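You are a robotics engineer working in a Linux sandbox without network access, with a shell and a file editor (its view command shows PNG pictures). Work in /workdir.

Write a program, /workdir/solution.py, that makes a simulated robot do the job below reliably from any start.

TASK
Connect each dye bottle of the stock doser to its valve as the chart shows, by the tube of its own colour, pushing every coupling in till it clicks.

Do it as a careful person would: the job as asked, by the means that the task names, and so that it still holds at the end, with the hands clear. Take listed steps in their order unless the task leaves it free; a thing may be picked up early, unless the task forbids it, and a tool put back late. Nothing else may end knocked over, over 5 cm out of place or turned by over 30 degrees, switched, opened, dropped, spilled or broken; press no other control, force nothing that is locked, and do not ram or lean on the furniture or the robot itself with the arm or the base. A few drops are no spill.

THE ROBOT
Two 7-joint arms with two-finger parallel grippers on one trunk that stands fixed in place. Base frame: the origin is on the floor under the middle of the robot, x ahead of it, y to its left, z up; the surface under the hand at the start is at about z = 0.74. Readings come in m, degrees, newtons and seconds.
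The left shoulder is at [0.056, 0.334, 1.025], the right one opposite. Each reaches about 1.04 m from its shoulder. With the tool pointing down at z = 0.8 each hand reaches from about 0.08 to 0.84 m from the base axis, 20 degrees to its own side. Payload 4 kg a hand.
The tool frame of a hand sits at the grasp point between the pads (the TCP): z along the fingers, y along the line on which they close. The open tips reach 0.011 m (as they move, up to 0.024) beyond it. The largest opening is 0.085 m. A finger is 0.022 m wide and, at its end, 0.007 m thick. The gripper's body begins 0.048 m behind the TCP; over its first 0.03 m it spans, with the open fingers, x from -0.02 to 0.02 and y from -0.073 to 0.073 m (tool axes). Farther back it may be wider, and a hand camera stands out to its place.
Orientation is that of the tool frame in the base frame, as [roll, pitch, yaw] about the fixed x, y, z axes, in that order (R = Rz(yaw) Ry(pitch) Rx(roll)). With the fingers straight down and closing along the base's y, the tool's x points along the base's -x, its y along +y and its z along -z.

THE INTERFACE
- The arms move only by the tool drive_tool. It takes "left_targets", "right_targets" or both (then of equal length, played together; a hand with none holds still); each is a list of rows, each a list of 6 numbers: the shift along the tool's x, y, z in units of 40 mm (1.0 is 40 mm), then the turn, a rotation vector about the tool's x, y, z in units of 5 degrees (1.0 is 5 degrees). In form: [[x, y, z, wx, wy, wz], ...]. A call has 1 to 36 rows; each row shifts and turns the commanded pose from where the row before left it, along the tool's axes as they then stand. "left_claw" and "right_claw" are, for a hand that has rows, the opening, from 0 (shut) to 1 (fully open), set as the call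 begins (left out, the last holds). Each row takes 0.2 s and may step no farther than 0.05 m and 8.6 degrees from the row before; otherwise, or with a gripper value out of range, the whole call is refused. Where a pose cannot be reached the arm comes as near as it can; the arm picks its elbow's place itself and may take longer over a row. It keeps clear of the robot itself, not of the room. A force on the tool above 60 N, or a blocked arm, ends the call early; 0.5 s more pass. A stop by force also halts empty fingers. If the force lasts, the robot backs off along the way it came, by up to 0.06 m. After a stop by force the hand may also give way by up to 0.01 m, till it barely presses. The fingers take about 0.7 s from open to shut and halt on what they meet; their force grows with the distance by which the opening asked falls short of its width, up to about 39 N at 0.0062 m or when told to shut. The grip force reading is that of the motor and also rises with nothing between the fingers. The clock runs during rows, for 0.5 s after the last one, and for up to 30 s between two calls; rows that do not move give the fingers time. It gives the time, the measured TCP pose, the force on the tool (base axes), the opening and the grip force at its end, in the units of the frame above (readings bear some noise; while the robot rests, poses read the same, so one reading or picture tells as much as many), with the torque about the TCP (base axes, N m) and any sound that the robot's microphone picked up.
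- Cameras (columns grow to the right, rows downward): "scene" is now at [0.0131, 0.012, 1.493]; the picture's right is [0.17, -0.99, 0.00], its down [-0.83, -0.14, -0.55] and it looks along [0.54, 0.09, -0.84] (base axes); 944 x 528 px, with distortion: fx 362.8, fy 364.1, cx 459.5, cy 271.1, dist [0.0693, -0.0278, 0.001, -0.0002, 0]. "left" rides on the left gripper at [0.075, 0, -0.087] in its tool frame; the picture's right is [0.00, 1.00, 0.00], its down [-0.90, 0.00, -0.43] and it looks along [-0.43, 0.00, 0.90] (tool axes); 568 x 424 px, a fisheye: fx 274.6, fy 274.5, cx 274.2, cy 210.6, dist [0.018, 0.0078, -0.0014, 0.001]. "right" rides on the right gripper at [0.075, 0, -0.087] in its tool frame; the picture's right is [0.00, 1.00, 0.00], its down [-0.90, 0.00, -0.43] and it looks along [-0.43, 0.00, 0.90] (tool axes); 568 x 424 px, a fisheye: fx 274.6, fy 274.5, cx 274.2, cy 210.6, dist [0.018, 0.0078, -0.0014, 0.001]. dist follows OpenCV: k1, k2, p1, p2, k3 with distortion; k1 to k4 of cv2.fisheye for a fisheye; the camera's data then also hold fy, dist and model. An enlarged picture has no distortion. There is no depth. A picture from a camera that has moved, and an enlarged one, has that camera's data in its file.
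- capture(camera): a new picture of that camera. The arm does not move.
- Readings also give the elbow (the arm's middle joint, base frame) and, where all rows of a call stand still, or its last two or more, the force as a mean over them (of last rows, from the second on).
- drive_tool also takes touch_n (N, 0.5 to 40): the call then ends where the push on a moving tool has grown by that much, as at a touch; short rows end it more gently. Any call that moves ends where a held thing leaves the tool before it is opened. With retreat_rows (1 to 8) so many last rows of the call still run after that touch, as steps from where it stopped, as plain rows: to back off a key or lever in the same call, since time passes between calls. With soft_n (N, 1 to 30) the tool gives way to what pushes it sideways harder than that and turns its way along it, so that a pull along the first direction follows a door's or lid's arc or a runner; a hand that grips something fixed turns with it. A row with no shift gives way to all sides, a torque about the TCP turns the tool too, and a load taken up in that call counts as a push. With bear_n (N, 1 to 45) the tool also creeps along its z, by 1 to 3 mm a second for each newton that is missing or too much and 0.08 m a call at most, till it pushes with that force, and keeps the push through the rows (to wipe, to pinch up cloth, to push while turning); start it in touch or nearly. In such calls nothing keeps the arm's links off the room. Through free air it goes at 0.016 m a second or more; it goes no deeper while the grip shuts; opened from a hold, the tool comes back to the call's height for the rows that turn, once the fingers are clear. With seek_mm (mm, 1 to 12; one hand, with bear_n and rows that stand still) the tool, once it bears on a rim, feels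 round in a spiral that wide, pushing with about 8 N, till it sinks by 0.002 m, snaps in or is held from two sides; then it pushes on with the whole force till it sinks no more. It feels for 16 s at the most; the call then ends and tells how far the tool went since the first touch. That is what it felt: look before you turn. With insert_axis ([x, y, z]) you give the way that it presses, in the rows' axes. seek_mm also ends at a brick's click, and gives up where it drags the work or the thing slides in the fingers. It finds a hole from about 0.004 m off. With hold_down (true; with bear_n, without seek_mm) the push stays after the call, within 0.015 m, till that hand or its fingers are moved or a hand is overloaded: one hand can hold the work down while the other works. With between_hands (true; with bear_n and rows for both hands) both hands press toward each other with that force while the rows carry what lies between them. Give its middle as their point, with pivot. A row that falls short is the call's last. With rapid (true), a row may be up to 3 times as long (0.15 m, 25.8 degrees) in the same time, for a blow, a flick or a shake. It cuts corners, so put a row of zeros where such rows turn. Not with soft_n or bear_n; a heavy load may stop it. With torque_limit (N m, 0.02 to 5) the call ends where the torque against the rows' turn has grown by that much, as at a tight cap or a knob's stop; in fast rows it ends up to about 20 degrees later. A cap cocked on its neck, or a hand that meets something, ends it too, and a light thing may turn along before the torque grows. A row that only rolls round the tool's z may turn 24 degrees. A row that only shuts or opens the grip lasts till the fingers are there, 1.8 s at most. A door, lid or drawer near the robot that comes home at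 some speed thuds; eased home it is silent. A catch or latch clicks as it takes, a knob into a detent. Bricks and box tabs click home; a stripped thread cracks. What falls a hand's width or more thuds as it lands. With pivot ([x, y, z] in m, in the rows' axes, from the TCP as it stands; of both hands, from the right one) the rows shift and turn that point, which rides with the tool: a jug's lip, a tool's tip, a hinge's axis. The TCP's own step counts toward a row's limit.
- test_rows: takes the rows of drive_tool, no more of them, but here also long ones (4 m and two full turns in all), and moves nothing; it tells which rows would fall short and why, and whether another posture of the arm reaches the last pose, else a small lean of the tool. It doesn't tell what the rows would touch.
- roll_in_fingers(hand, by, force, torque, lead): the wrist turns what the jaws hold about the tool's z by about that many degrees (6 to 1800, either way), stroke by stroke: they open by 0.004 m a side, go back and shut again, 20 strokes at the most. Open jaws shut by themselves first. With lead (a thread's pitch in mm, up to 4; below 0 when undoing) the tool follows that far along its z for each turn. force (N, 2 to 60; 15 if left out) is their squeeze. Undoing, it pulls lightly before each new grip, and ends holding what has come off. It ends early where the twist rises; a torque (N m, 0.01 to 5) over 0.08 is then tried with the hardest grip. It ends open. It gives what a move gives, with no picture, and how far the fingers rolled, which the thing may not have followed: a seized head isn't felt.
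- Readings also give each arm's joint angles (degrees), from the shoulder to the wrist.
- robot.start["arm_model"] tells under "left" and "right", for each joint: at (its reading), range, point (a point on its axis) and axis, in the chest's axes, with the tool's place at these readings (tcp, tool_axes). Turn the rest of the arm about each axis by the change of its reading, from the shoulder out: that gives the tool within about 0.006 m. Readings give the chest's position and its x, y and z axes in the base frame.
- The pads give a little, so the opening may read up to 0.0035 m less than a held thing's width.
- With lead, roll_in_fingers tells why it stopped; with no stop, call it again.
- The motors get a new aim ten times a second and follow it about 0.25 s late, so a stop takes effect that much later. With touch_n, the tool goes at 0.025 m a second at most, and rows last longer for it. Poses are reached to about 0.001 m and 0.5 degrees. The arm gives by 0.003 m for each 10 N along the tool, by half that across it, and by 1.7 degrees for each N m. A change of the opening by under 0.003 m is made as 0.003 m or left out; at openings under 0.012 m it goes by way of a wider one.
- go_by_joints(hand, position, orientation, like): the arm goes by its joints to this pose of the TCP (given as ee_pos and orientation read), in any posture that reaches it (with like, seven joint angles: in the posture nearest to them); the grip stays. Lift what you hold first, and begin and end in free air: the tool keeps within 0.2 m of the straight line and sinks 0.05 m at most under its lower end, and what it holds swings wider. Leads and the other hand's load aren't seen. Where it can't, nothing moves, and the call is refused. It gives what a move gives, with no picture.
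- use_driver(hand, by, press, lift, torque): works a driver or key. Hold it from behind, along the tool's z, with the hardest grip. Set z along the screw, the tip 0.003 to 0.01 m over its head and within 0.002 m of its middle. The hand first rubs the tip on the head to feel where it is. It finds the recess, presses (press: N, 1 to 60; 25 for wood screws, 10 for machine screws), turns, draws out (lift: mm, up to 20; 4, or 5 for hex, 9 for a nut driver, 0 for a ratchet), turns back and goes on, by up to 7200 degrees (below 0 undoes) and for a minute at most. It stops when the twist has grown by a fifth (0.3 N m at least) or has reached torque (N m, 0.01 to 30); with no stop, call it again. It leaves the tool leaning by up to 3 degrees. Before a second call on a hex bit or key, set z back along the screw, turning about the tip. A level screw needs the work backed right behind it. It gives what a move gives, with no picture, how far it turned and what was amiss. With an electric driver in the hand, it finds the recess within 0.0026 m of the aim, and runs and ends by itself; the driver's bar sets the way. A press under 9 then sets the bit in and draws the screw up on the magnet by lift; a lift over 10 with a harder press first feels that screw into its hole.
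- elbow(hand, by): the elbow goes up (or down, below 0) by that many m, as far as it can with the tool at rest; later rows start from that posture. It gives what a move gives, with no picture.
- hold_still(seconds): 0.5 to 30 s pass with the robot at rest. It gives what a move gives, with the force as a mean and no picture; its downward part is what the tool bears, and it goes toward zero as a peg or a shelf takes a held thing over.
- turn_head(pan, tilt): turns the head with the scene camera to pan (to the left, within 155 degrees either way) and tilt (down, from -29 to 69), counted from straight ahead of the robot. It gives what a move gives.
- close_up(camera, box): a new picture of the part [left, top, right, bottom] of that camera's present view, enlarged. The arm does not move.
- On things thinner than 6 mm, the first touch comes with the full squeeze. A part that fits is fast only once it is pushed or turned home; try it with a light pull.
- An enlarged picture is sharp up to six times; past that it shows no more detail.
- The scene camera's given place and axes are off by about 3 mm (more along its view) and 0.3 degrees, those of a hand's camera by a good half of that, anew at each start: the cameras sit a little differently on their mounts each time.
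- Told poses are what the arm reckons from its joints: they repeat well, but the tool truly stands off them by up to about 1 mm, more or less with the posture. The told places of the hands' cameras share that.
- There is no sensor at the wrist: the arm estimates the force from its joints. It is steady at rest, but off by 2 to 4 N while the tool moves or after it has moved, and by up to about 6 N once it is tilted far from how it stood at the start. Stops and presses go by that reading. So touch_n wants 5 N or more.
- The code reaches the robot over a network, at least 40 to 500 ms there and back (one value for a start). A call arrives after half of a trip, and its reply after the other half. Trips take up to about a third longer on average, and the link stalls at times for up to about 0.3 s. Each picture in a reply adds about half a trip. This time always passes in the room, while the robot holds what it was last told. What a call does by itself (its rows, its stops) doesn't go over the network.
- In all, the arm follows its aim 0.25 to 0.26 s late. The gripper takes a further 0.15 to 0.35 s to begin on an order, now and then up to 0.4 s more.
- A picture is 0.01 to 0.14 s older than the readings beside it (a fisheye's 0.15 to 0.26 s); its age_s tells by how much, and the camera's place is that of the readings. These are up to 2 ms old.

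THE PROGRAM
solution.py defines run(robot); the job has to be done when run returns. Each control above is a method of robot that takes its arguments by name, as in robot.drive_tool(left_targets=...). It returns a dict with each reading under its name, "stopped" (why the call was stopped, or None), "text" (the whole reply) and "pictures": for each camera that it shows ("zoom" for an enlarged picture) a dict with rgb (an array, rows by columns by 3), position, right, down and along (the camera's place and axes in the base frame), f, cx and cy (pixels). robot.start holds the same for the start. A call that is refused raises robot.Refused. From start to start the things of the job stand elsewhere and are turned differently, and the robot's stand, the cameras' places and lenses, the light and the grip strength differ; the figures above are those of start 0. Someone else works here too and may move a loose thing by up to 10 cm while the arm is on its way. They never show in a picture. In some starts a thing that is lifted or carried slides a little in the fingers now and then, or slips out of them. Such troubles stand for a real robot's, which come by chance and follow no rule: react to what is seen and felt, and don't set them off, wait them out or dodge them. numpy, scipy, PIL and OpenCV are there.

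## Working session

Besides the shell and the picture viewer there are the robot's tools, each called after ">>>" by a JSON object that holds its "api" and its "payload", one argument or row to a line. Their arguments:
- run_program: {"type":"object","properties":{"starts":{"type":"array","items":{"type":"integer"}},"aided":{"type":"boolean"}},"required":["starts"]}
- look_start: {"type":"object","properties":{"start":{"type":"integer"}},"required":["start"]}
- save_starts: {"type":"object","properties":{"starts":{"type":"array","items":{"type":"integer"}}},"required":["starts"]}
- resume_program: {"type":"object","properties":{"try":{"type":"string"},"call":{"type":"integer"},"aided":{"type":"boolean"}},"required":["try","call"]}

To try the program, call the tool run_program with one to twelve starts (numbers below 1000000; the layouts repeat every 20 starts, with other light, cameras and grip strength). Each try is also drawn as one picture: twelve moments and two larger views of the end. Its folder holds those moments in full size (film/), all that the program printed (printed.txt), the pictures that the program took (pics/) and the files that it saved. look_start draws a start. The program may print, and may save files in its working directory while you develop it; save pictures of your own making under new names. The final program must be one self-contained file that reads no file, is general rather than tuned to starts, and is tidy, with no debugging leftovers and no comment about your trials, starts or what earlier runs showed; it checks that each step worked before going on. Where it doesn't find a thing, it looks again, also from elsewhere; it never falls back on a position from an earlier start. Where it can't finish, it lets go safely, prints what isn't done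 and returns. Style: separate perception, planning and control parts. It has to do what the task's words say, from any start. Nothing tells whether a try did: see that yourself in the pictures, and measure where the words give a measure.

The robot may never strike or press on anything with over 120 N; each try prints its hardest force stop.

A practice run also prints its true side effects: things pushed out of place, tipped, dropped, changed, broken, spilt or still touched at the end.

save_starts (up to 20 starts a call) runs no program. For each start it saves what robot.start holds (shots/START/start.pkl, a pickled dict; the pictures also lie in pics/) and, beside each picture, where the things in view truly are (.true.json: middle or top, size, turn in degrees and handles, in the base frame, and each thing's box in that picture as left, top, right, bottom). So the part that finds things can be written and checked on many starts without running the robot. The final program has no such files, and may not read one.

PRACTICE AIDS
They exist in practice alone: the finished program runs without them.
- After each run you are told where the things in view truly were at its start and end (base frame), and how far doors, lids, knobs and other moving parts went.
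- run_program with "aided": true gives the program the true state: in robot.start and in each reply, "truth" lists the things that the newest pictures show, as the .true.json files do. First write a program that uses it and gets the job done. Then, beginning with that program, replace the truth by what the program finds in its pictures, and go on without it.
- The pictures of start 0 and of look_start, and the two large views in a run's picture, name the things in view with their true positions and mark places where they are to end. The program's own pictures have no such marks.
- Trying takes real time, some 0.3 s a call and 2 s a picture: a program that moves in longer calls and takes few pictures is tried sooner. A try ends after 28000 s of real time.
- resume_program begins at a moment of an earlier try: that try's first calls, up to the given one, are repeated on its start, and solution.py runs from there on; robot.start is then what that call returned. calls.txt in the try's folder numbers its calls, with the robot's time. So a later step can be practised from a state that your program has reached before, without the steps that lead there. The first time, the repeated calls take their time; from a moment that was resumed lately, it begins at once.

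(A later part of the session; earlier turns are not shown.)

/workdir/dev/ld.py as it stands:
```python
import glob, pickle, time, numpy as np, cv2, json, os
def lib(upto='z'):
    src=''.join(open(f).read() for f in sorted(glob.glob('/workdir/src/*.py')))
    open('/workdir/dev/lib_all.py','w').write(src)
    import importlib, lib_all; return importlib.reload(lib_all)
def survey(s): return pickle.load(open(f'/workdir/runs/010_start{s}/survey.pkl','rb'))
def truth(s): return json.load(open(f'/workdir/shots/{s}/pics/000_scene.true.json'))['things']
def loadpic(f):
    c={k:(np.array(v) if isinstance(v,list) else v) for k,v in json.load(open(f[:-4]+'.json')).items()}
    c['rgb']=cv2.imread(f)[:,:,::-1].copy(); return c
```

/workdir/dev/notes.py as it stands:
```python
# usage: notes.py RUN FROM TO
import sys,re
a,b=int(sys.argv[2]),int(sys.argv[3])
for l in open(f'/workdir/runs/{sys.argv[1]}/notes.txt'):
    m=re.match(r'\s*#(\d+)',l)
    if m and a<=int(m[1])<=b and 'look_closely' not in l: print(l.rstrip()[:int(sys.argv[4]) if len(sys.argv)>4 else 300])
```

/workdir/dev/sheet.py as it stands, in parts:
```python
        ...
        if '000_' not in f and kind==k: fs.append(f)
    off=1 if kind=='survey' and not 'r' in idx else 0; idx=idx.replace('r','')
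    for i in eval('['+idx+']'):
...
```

View /workdir/view/t.png

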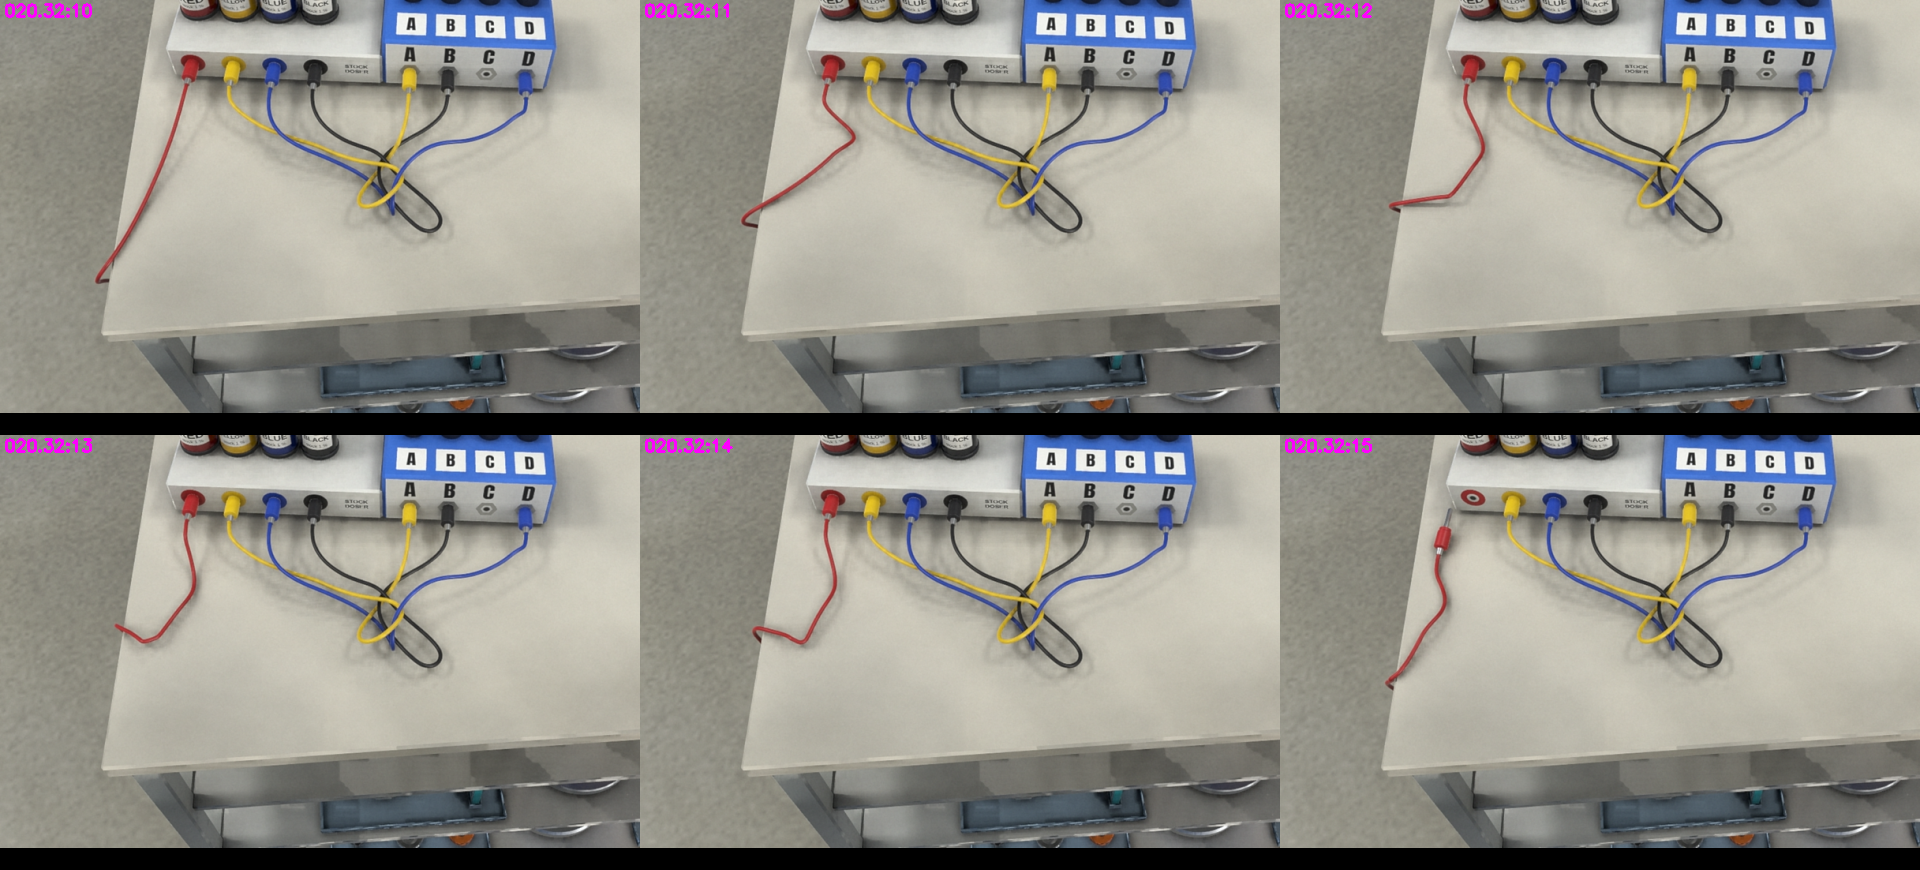

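```bash
cd /workdir && sed -i "s/off=1 if kind=='survey' and not 'r' in idx else 0/off=int(next((a[1:] for a in idx.split(',') if a.startswith('+')),1)) if kind=='survey' and not 'r' in idx else 0; idx=','.join(a for a in idx.split(',') if not a.startswith('+'))/" dev/sheet.py && python dev/sheet.py 3 640 020.35:survey:1,5,6,7,8,9,11,12,13
```

```text
(no output)
```

View /workdir/view/t.png

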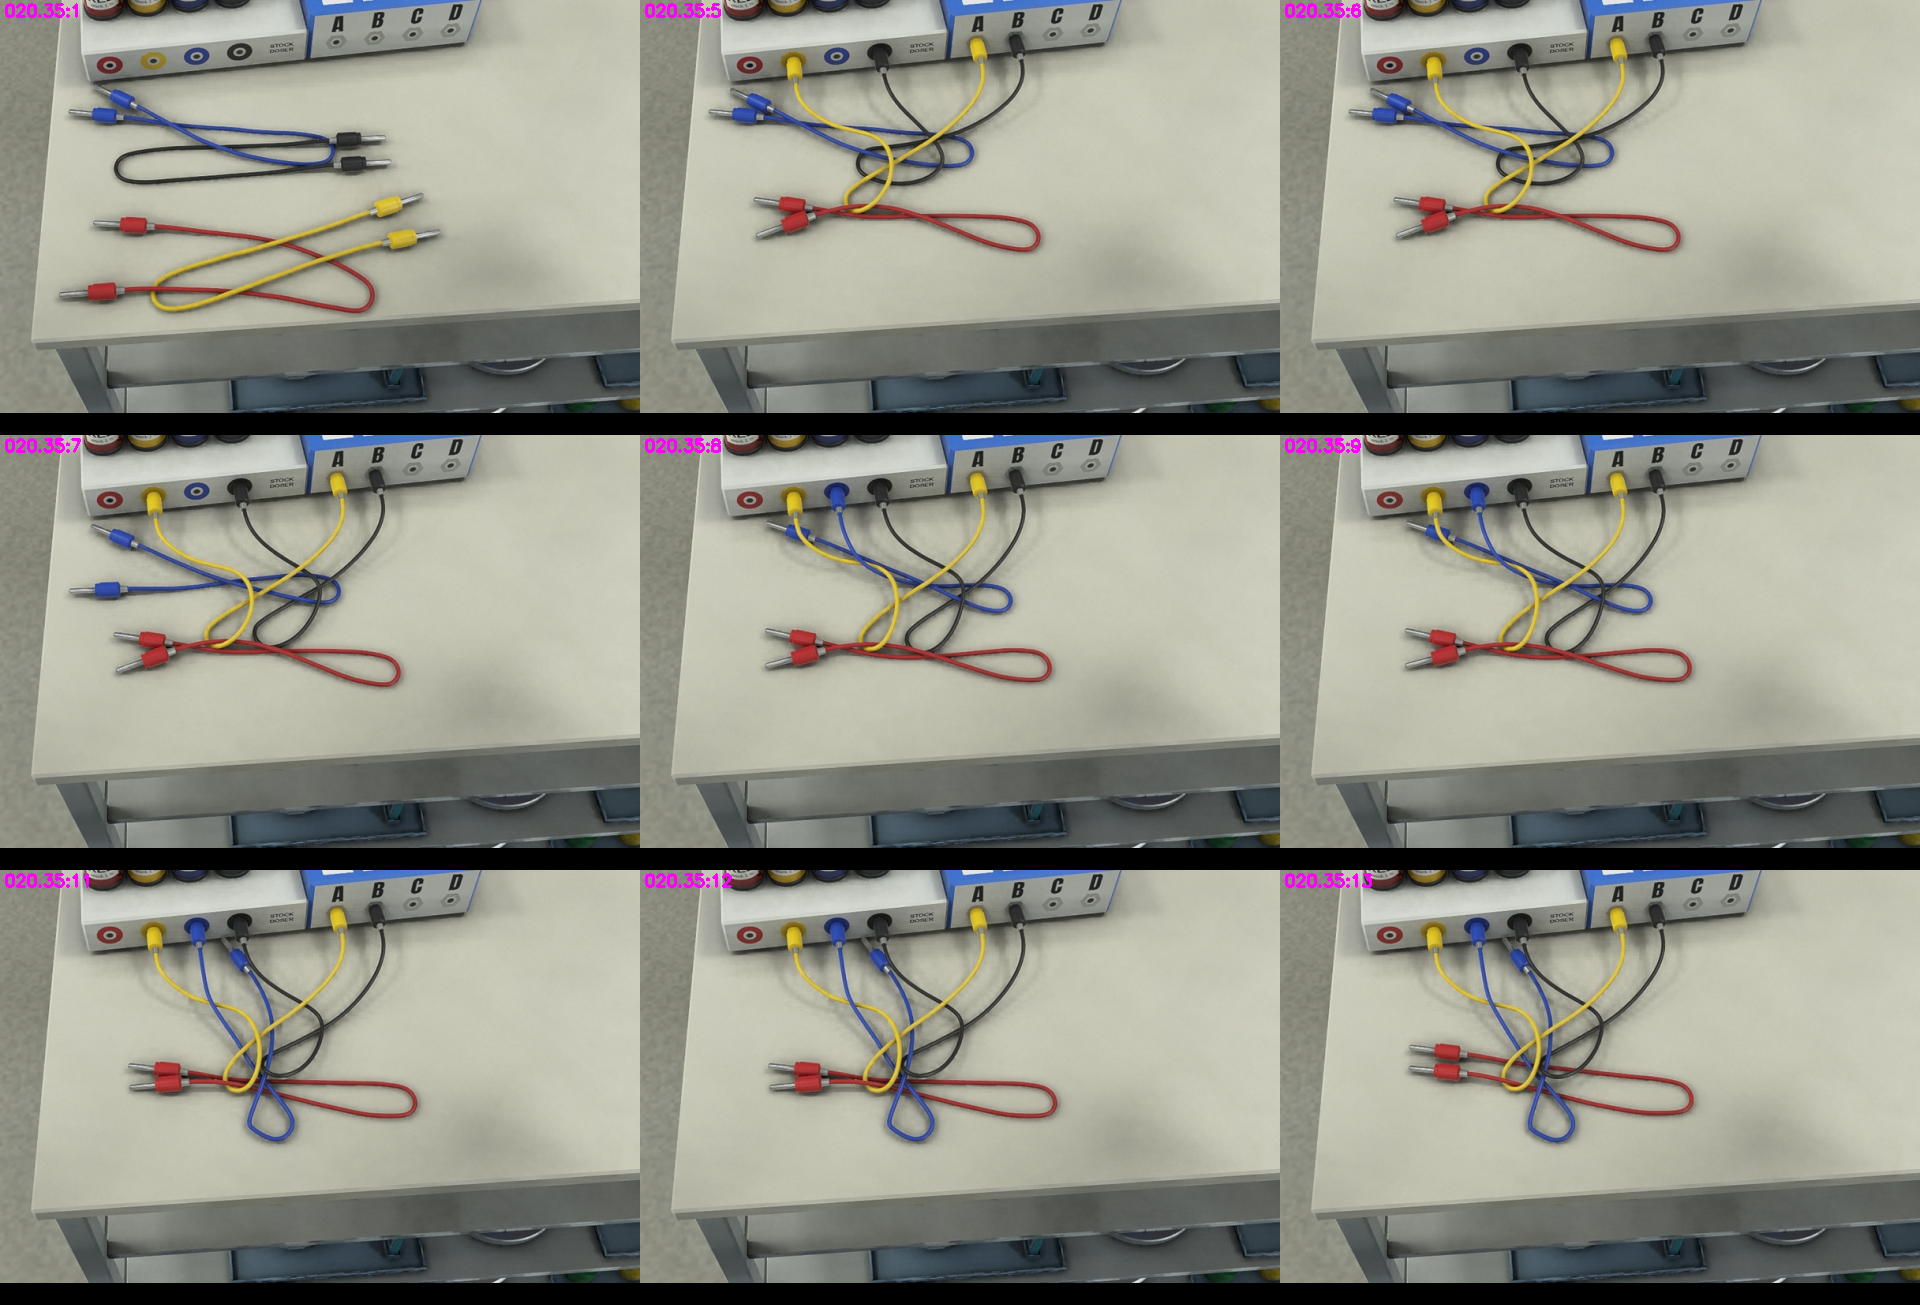

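```bash
cd /workdir && cat dev/t_all.py | head -60; ls shots | head -30; ls runs | tail -60 | tr '\n' ' '
```

```text
from ld import *; L=lib(); ims=[]
for s in range(20):
    st=pickle.load(open(f'/workdir/shots/{s}/start.pkl','rb'))
    T=[t for c in ('scene','left','right') for t in json.load(open(f'/workdir/shots/{s}/pics/000_{c}.true.json'))['things']]
    P=L.Picture(st['pictures']['scene']); D=[t for t in T if t['name']=='stock doser']
    if D: D=D[0]; h=D['yaw']+90; f=np.array(D['centre'])-0.063*L.unit(h); d=L.Doser(f[0],f[1],h)
    else: d=L.guess_dosers(P)[0]
    pts=d.world(L.grid(L.span(-0.06,0.40,0.00125),L.span(0.38,-0.24,-0.00155),[0.006])[:,[1,0,2]])
    im=np.uint8(P.colours(pts).reshape(369,-1,3)[:,:,::-1]).copy(); im=cv2.resize(im,(400,297)); cv2.putText(im,str(s),(3,20),0,.7,(255,0,255),2); ims.append(im)
cv2.imwrite('/workdir/view/t.png',np.vstack([np.hstack(ims[5*i:5*i+5]) for i in range(4)]))
0
1
10
11
12
13
14
15
16
17
18
19
2
3
4
5
6
7
8
9
010_start0 010_start1 010_start2 010_start3 010_start4 010_start5 010_start6 010_start7 010_start8 010_start9 011_start0 011_start3 011_start5 011_start7 012_start0 012_start3 012_start5 012_start6 012_start7 012_start8 013_start0 013_start1 013_start3 013_start5 013_start7 013_start8 014_start0 014_start2 014_start3 014_start5 014_start6 014_start9 015_start2 016_start2 017_start0 018_start1 018_start10 018_start11 018_start13 018_start15 018_start17 018_start18 018_start19 018_start3 018_start4 018_start5 018_start7 019_start10 020_start21 020_start22 020_start23 020_start24 020_start26 020_start28 020_start29 020_start30 020_start32 020_start35 020_start36 020_start37 
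```

```bash
cd /workdir/dev && python t_all.py
```

```text
(no output)
```

View /workdir/view/t.png

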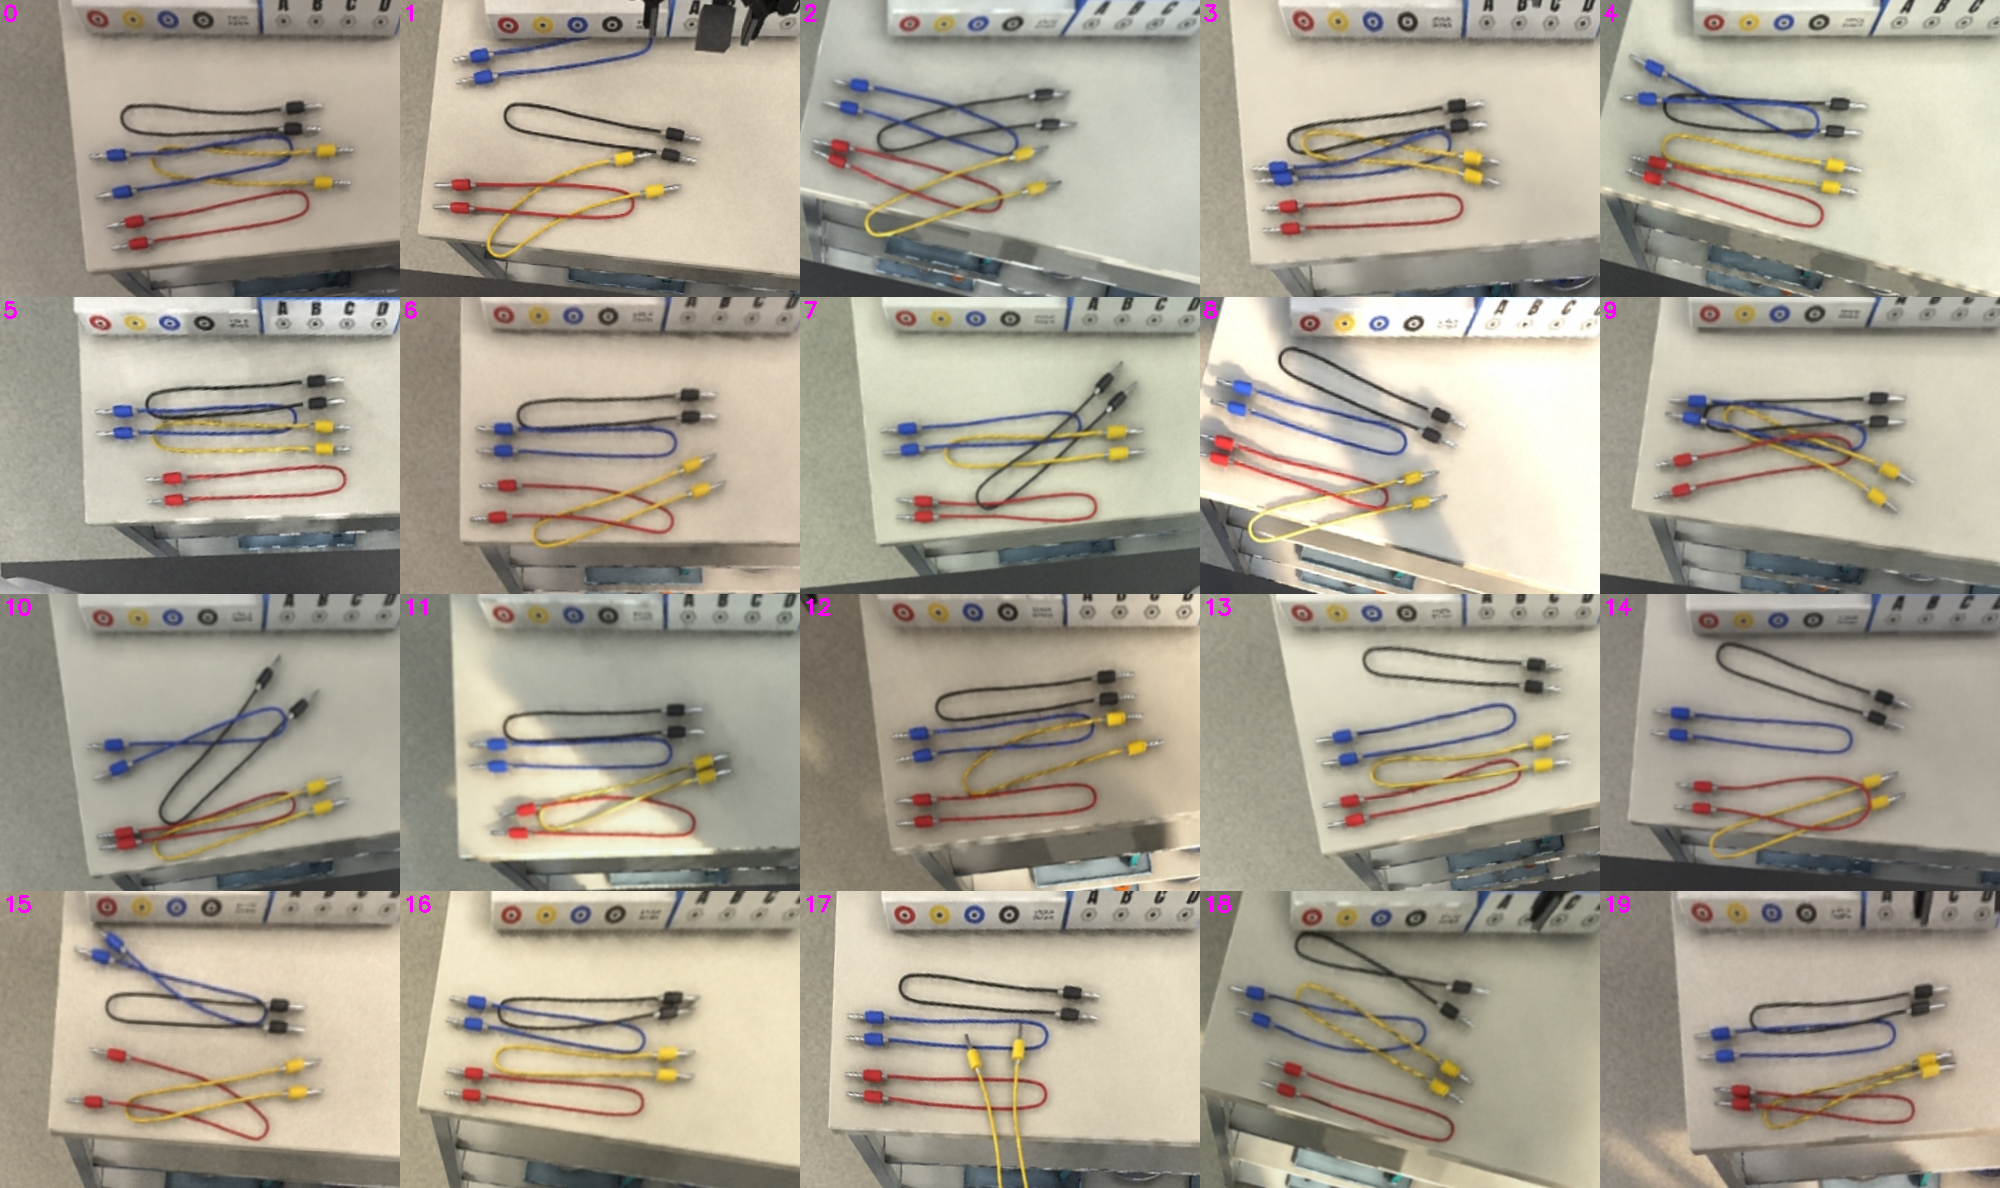

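```bash
cd /workdir && python dev/sheet.py 3 640 020.29:survey:3,4,5,6,7,8,9,12,14
```

```text
(no output)
```

View /workdir/view/t.png

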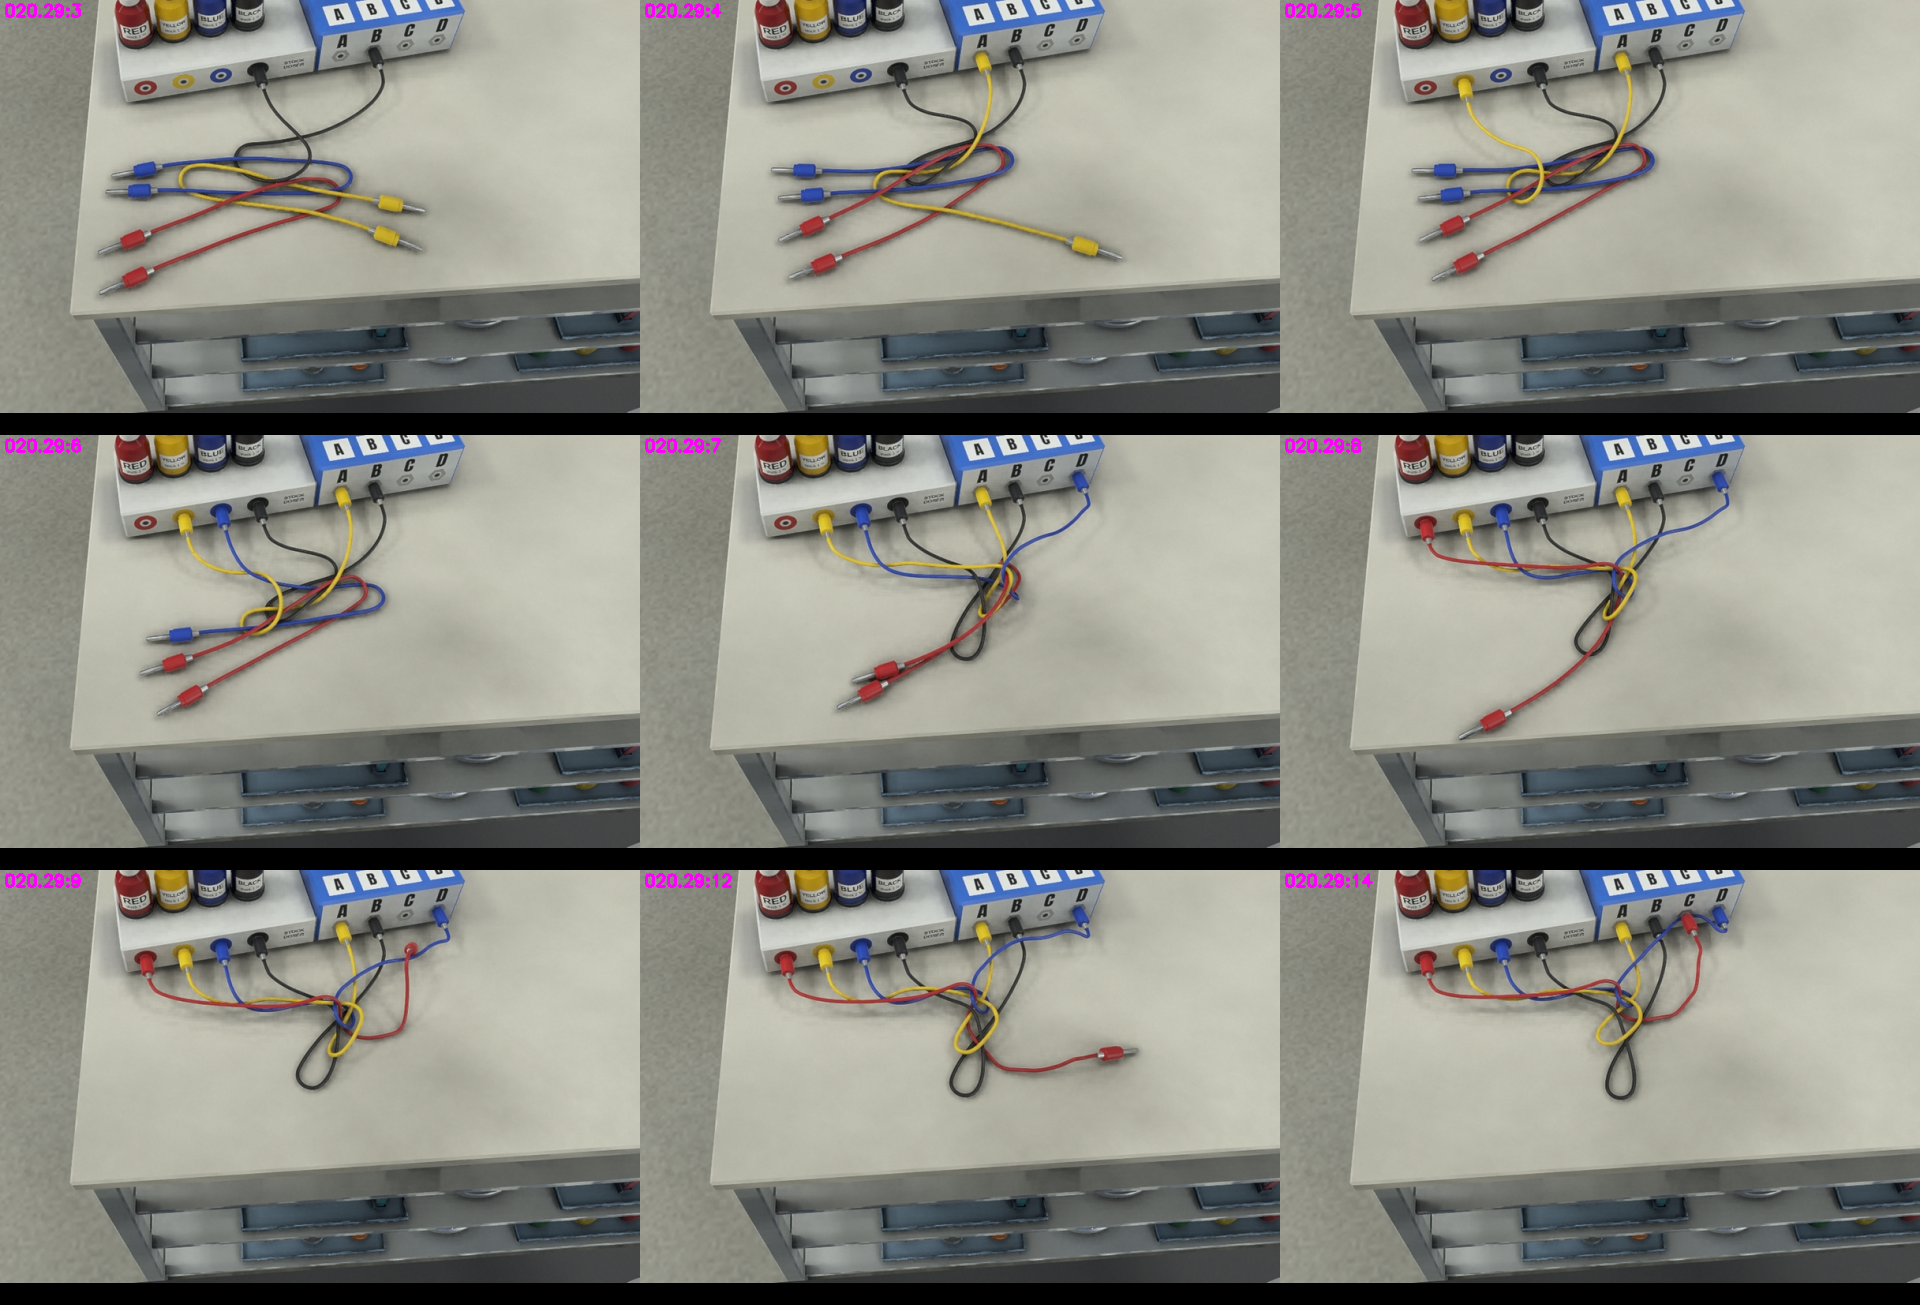

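```bash
cd /workdir && python dev/sheet.py 3 520 020.29:hand:10,11,12,13 020.37:hand:5,6 && python dev/notes.py 020_start29 330 356 230 | cut -c1-260; python dev/notes.py 020_start29 420 442 230 | cut -c1-260;  python dev/notes.py 020_start29 480 510 230 | cut -c1-260; python dev/notes.py 020_start37 112 137 230 | cut -c1-260
```

```text
#330-334 pick[right G(r8.5,d5.5,l12,r0,o27,c0.00) red(0.290,0.018,0.7485,116,0,s1.48) red(0.289,0.016,0.7485,116,0,s1.46)] -> H(0.6,17.9,12.3) P(0.2907,0.0150,0.7661,-244.4,12.3) w0.0167 g36.0 F[-1.4, -1.9, 2.0] t594.3 err(3.2,-1.
#334-337 carry[right P(0.5367,-0.2814,0.7906,8.4,12.3)] -> None P(0.5374,-0.2816,0.7910,8.7,12.3) w0.0167 g36.5 F[-1.0, -1.0, 2.9] t616.0
#337-339 check_hold[right H(0.6,17.9,12.3) red] -> [pic H(1.2,17.8,14.3)] geo err(2.1,0.3,-0.5,tilt84,dip0) new err(1.5,0.3,-0.9,tilt84,dip2) read [-0.0012 4 0.3328]
#340-341 enter[right D(0.5865,-0.1111,8.44) -0.1615 H(1.2,17.8,14.3)] -> True P(0.5707,-0.2766,0.7911,8.6,14.5) w0.0167 g35.6 F[-4.2, -1.1, 2.1] t621.0
#341-353 push_home[right -0.1615 H(1.2,17.8,14.3) 27 0.0281] -> None n12 peak27 gap-14.7 NOCLICK
#334-354 plug_in[right red -0.1615 H(0.6,17.9,12.3)] -> None P(0.5790,-0.2754,0.7913,8.5,14.3) w0.0265 g0.1 F[-0.9, -1.1, 1.0] t632.8
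#354-356 withdraw[right] -> None P(0.3995,-0.4794,1.0196,-45.2,0.2) w0.0851 g0.0 F[-2.3, -0.3, -0.1] t649.9
#356-357 survey[] -> None plugged [-0.2095, -0.1135, -0.0655, 0.054, 0.106, 0.158, 0.21] red(0.566,-0.274,0.7485,-23,0,s0.81)L98
#422-423 carry[right P(0.5359,-0.2815,0.7892,8.4,12.1)] -> None P(0.5358,-0.2815,0.7893,8.1,12.3) w0.0167 g35.6 F[-2.3, -0.5, -1.0] t762.9
#423-425 check_hold[right H(-0.6,16.7,12.1) red] -> [pic H(-3.4,17.3,4.1)] geo err(-0.6,-0.3,0.2,tilt89,dip-0) new err(2.1,-0.3,1.8,tilt89,dip-8) read [0.0028 -8 0.4733]
#426-427 enter[right D(0.5864,-0.1111,8.44) -0.1615 H(-3.4,17.3,4.1)] -> True P(0.5670,-0.2770,0.7902,8.6,3.7) w0.0167 g35.3 F[-7.8, -2.4, 0.6] t767.8
#427-434 push_home[right -0.1615 H(-3.4,17.3,4.1) 27 0.03059] -> None n7 peak27 gap-4.2 NOCLICK
#422-435 plug_in[right red -0.1615 H(-0.6,16.7,12.1)] -> None P(0.5671,-0.2763,0.7895,8.9,3.2) w0.0259 g0.1 F[-2.2, 0.4, 0.9] t775.7
  #437 t=779.2 stopped in row 2 (right hand): the force on the tool changed by as much as was asked; the commanded pose now lies on the row's line, as far along as the tool got ["stopped in row 2 (right hand): the force on the too
#435-440 withdraw[right] -> None P(0.4009,-0.4805,1.0200,-44.9,0.2) w0.0851 g0.0 F[-1.4, -0.1, 2.0] t800.0
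#440-441 survey[] -> None plugged [-0.2095, -0.1135, -0.0655, 0.054, 0.106, 0.158, 0.21] red(0.398,-0.316,0.7485,-84,0,s1.18)L102
#441-442 choose_hand[<draw red(0.387,-0.251,0.7485,-74,0,s0.00) None>] -> [right [P(0.4448,-0.2341,0.8650,-74.0,0.0) P(0.4064,-0.3179,0.8650,-74.0,0.0) P(0.3295,-0.2672,0.8650,-74.0,0.0)] False]
#442-461 do[<draw red(0.387,-0.251,0.7485,-74,0,s0.00) None> right [P(0.4448,-0.2341,0.8650,-74.0,0.0) P(0.4064,-0.3179,0.8650,-74.0,0.0) P(0.3295,-0.2672,0.8650,-74.0,0.0)] False] -> None
#480-481 carry[right P(0.5370,-0.2813,0.7896,8.4,12.1)] -> None P(0.5364,-0.2811,0.7896,8.5,12.1) w0.0167 g35.8 F[-2.2, -0.2, 2.1] t876.0
#481-483 check_hold[right H(0.6,16.9,12.1) red] -> [pic H(0.8,16.8,11.6)] geo err(-1.1,0.0,0.3,tilt91,dip-0) new err(-1.3,0.0,0.4,tilt91,dip-1) read [-0.0004 -1 0.4556]
#484-485 enter[right D(0.5872,-0.1110,8.44) -0.1615 H(0.8,16.8,11.6)] -> True P(0.5725,-0.2765,0.7904,8.5,11.5) w0.0167 g35.4 F[-4.3, -0.4, 0.6] t880.8
#485-503 push_home[right -0.1615 H(0.8,16.8,11.6) 27 0.02773] -> None n18 peak28 gap-26.9 NOCLICK
#480-504 plug_in[right red -0.1615 H(0.6,16.9,12.1)] -> None P(0.5908,-0.2734,0.7906,8.1,10.5) w0.0265 g0.0 F[-3.7, -1.2, 0.0] t898.2
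#504-506 withdraw[right] -> None P(0.4010,-0.4810,1.0193,-44.9,-0.1) w0.0851 g0.0 F[-1.1, -0.5, 0.8] t915.6
#506-507 survey[] -> None plugged [-0.2095, -0.1615, -0.1135, -0.0655, 0.054, 0.106, 0.158, 0.21]
#510-515 hold_doser[left -0.1615] -> None P(0.5995,-0.0936,0.8235,8.3,15.3) w0.0 g28.8 F[-7.2, 7.5, 23.9] t939.0
#507-542 press_home[-0.1615] -> None
#112-113 choose_grasp[right <plug yellow(0.441,-0.064,0.7485,-5,0,s1.32) -0.0655> 314xG(r8.5,d3.0,l12,r0,o27,c0.35)] -> G(r8.5,d3.0,l12,r0,o27,c0.35)
#113-117 pick[right G(r8.5,d3.0,l12,r0,o27,c0.35) yellow(0.441,-0.063,0.7485,-4,0,s1.38) yellow(0.441,-0.064,0.7485,-5,0,s1.32)] -> H(1.1,21.1,12.0) P(0.4375,-0.0629,0.7694,-4.0,12.0) w0.0167 g38.7 F[-1.3, 1.8, 2.3] t213.3 err(-1.
#117-118 carry[right P(0.5591,-0.1629,0.7939,2.2,12.0)] -> None P(0.5590,-0.1623,0.7942,2.5,12.0) w0.0167 g38.8 F[-1.0, 0.6, 3.2] t224.6
#118-120 check_hold[right H(1.1,21.1,12.0) yellow] -> [pic H(0.3,21.3,11.5)] geo err(-1.0,0.1,-4.3,tilt89,dip0) new err(-0.2,0.1,-4.2,tilt89,dip-0) read [0.0016 -1 0.6917]
#121-122 enter[right D(0.6288,-0.0943,2.17) -0.0655 H(0.3,21.3,11.5)] -> True P(0.5904,-0.1610,0.7941,2.5,11.5) w0.0167 g38.9 F[-4.0, -0.3, 0.8] t230.0
#122-132 push_home[right -0.0655 H(0.3,21.3,11.5) 27 0.02844] -> None n10 peak27 gap-3.9 NOCLICK
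#117-133 plug_in[right yellow -0.0655 H(1.1,21.1,12.0)] -> None P(0.5906,-0.1605,0.7943,2.6,10.7) w0.0264 g0.1 F[-1.8, -0.3, 1.5] t241.3
#133-135 withdraw[right] -> None P(0.3986,-0.4791,1.0200,-45.0,0.0) w0.0847 g0.0 F[-0.7, 0.7, 0.1] t262.2
#135-136 survey[] -> None plugged [-0.1135, 0.054] red(0.394,0.159,0.7485,90,0,s1.44)L104 red(0.361,0.156,0.7485,86,0,s1.48)L104 yellow(0.431,0.024,0.7485,68,0,s1.38)L104 yellow(0.595,-0.155,0.7485,10,0,s1.12)L102 blue(0.450,0.159
#136-137 choose_hand[<plug yellow(0.595,-0.155,0.7485,10,0,s1.12) -0.0655>] -> [right [P(0.5847,-0.0963,0.8650,10.0,0.0) P(0.6641,-0.1432,0.8650,10.0,0.0) P(0.6056,-0.2145,0.8650,10.0,0.0)] True]
#137-175 do[<plug yellow(0.595,-0.155,0.7485,10,0,s1.12) -0.0655> right [P(0.5847,-0.0963,0.8650,10.0,0.0) P(0.6641,-0.1432,0.8650,10.0,0.0) P(0.6056,-0.2145,0.8650,10.0,0.0)] True] -> None
```

View /workdir/view/t.png

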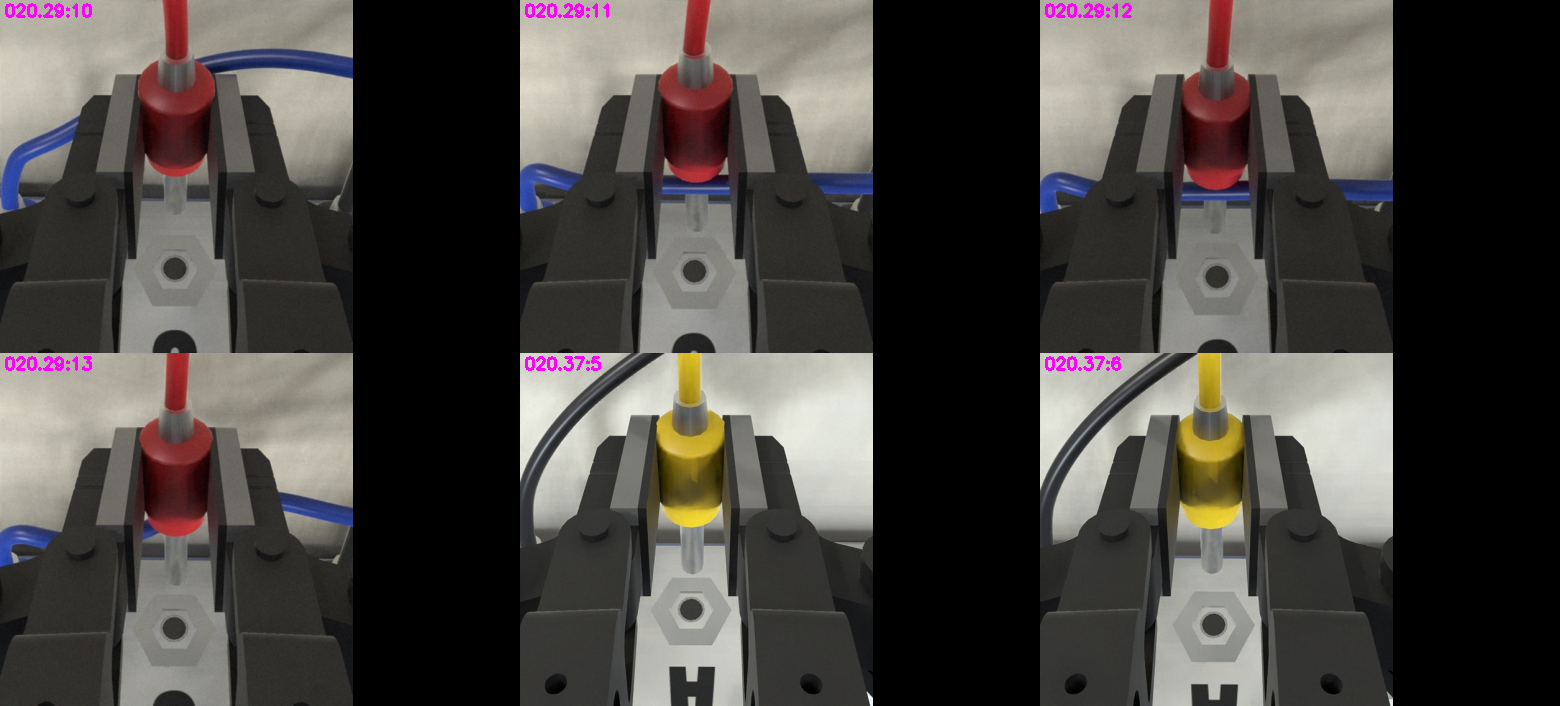

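```bash
cd /workdir && cat dev/debug_tail.py; python dev/notes.py 020_start37 102 122 400 | cut -c1-420
```

```text
# ---------------- development only ----------------
import pickle as _pk, traceback as _tb, time as _time
_LOG = []
class _Proxy:
    def __init__(s, robot):
        s._r = robot; s.start = robot.start; s.Refused = robot.Refused; s.n = 0; s.truth = []; s._d = None
    def __getattr__(s, name):
        def call(**kw):
            try:
                r = getattr(s._r, name)(**kw)
            except s.Refused as e:
                _LOG.append((name, kw, e.args)); print('REFUSED', name, e); raise
            s.n += 1
            q = {k: v for k, v in r.items() if k != 'pictures'}
            q['pictures'] = {c: {k: v for k, v in p.items() if k != 'rgb'} for c, p in (r.get('pictures') or {}).items()}
            _LOG.append((name, kw, q))
            if r.get('truth'):
                s.truth = r['truth']
                for t in s.truth:
                    if t['name'] == 'stock doser' and (t['centre'], t['yaw']) != getattr(s, '_d', None):
                        s._d = t['centre'], t['yaw']; _note(f'  #{s.n} doser truth {s._d}')
            if name in ('drive_tool', 'go_by_joints'):
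                ex = [l for l in r['text'].split('\n') if not l.startswith(('left', 'right', 'chest', 'head', 'time'))]
                if ex or r['stopped']: _note(f'  #{s.n} t={r["time_s"]} {r["stopped"]} {ex}')
            return r
        return call
_NOTES = []
def _note(t): _NOTES.append(t)
def _fmt(x):
    if isinstance(x, Piece): return f'{x.colour}({x.centre[0]:.3f},{x.centre[1]:.3f},{x.centre[2]:.4f},{x.heading:.0f},{x.dip:.0f},s{getattr(x,"score",0):.2f})'
    if isinstance(x, Grasp): return f'G(r{x.handle.radius*1e3:.1f},d{(FINGER_TIP-x.pose.local(x.handle.piece.centre)[2])*1e3:.1f},l{x.pose.lean:.0f},r{x.pose.roll:.0f},o{x.opening*1e3:.0f},c{x.cost:.2f})'
    if isinstance(x, Hold): return f'H({x.offset[0]*1e3:.1f},{x.offset[2]*1e3:.1f},{x.lean:.1f})'
    if isinstance(x, Pose): return f'P({x.position[0]:.4f},{x.position[1]:.4f},{x.position[2]:.4f},{x.heading:.1f},{x.lean:.1f})'
    if isinstance(x, list) and x and isinstance(x[0], Grasp): return f'{len(x)}x' + _fmt(x[0])
    if isinstance(x, (list, tuple)): return '[' + ' '.join(map(_fmt, x)) + ']'
    if isinstance(x, Picture): return 'pic'
    if isinstance(x, CloseView): return 'close'
    if isinstance(x, Step): return f'<{x.key[-1]} {_fmt(x.piece)} {x.slot}>'
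    if isinstance(x, Doser): return f'D({x.x:.4f},{x.y:.4f},{x.heading:.2f})'
    if isinstance(x, np.ndarray): return str(np.round(x, 4))
    if isinstance(x, float): return f'{x:.4g}'
    return str(x)
def _trace(cls, name, after=None):
    f = getattr(cls, name)
    def g(self, *a, **k):
        n0 = _P.n
        if name in ('do', 'press_home'):
            _STATES[n0] = dict(doser=(self.doser.x, self.doser.y, self.doser.heading), links=self.links, plugged=dict(self.plugged), unseated=dict(self.unseated), table=self.table, offsets={k: v.copy() for k, v in self.eyes.offsets.items()}, setbacks=Counter(self.setbacks), failed=list(self.failed_grasps))
        try:
            r = f(self, *a, **k)
        except Trouble as e:
            _note(f'#{n0}-{_P.n} {name}{_fmt(a)} TROUBLE {e} ' + (after(self, a, None) if after else '')); raise
        _note(f'#{n0}-{_P.n} {name}{_fmt(a)} -> {_fmt(r)} ' + (after(self, a, r) if after else ''))
        return r
    setattr(cls, name, g)
_STATES = {}
def _err(c):
    T = [t for t in _P.truth if t['name'] == c.colour + ' coupling']
    if not T: return ''
    t = min(T, key=lambda t: level_distance(t['centre'], c.at(0.0115))); e = (c.at(0.0115) - t['centre']) * 1e3
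    return f'err({e@unit(c.heading):.1f},{e@unit(c.heading+90):.1f},{e[2]:.1f},tilt{t["tilt"]:.0f},dip{c.dip:.0f})'
def _hand(self, a, r):
    h = a[0]; R = self.arms.reading
    return f'{_fmt(self.arms.pose(h))} w{R[h+"_width"]} g{R[h+"_grip_force"]} F{R[h+"_contact_force"]} t{R["time_s"]}'
def _holderr(self, a, r):
    if not r: return ''
    P = self.arms.pose(a[0]); f = lambda H: _err(Piece(a[2], P.world(H.offset), P.heading, H.lean - P.lean))
    return f'geo {f(a[1])} new {f(r[1])} read {_fmt(read_hold(r[0], P, a[1], a[2]))}'
def _pushes(self, a, r):
    out = []; u = unit(self.doser.heading)
    for n, kw, q in _LOG[::-1]:
        if 'pivot' not in kw: break
        out.append(-(np.array(q[a[0] + '_contact_force']) - self.arms.free_force) @ u)
    return f'n{len(out)} peak{max(out):.0f} gap{1e3*gap_at(self.doser, self.arms.pose(a[0]), a[2]):.1f} {"click" if self.arms.clicked else "NOCLICK"}'
for _n, _a in dict(
        find_doser=lambda s, a, r: _fmt(s.doser),
        measure_doser=lambda s, a, r: _fmt(s.doser) + _fmt(list(s.eyes.offsets.values())) + str([(t["centre"], t["yaw"]) for t in _P.truth if t["name"] == "stock doser"]),
        survey=lambda s, a, r: f'plugged {sorted(s.scene.plugged)} ' + ' '.join(_fmt(c) + f'L{len(s.scene.traces[c])}' for c in s.scene.loose) if s.scene else '',
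        choose_grasp=None, check_hold=_holderr, push_home=_pushes, do=None, look_closely=None,
        choose_hand=None, pick=lambda s, a, r: _hand(s, a, r) + ' ' + _err(a[2]), carry=_hand, lay_down=_hand, plug_in=_hand, enter=_hand, withdraw=_hand, hold_doser=_hand, press_home=None, let_go=_hand).items():
    if hasattr(Job, _n): _trace(Job, _n, _a)
_run = run
def run(robot):
    global _P
    _P = _Proxy(robot); t = _time.process_time()
    try:
        _run(_P)
    except Exception:
        _tb.print_exc(); print('CRASH')
    finally:
        _note(f'cpu {_time.process_time()-t:.0f}')
        if type(robot).__name__ != 'Replay':
            _pk.dump(({k: v for k, v in robot.start.items() if k != 'pictures'}, _LOG), open('log.pkl', 'wb'))
            _pk.dump(_STATES, open('states.pkl', 'wb'))
            open('notes.txt', 'w').write('\n'.join(_NOTES) + '\n')
#112-113 choose_grasp[right <plug yellow(0.441,-0.064,0.7485,-5,0,s1.32) -0.0655> 314xG(r8.5,d3.0,l12,r0,o27,c0.35)] -> G(r8.5,d3.0,l12,r0,o27,c0.35)
#113-117 pick[right G(r8.5,d3.0,l12,r0,o27,c0.35) yellow(0.441,-0.063,0.7485,-4,0,s1.38) yellow(0.441,-0.064,0.7485,-5,0,s1.32)] -> H(1.1,21.1,12.0) P(0.4375,-0.0629,0.7694,-4.0,12.0) w0.0167 g38.7 F[-1.3, 1.8, 2.3] t213.3 err(-1.7,0.3,-3.5,tilt89,dip0)
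#117-118 carry[right P(0.5591,-0.1629,0.7939,2.2,12.0)] -> None P(0.5590,-0.1623,0.7942,2.5,12.0) w0.0167 g38.8 F[-1.0, 0.6, 3.2] t224.6
#118-120 check_hold[right H(1.1,21.1,12.0) yellow] -> [pic H(0.3,21.3,11.5)] geo err(-1.0,0.1,-4.3,tilt89,dip0) new err(-0.2,0.1,-4.2,tilt89,dip-0) read [0.0016 -1 0.6917]
#121-122 enter[right D(0.6288,-0.0943,2.17) -0.0655 H(0.3,21.3,11.5)] -> True P(0.5904,-0.1610,0.7941,2.5,11.5) w0.0167 g38.9 F[-4.0, -0.3, 0.8] t230.0
#122-132 push_home[right -0.0655 H(0.3,21.3,11.5) 27 0.02844] -> None n10 peak27 gap-3.9 NOCLICK
#117-133 plug_in[right yellow -0.0655 H(1.1,21.1,12.0)] -> None P(0.5906,-0.1605,0.7943,2.6,10.7) w0.0264 g0.1 F[-1.8, -0.3, 1.5] t241.3
#102-133 do[<plug yellow(0.441,-0.064,0.7485,-5,0,s1.32) -0.0655> right [P(0.4464,-0.0046,0.8650,-5.2,0.0) P(0.5106,-0.0708,0.8650,-5.2,0.0) P(0.4354,-0.1241,0.8650,-5.2,0.0)] True] -> None
```

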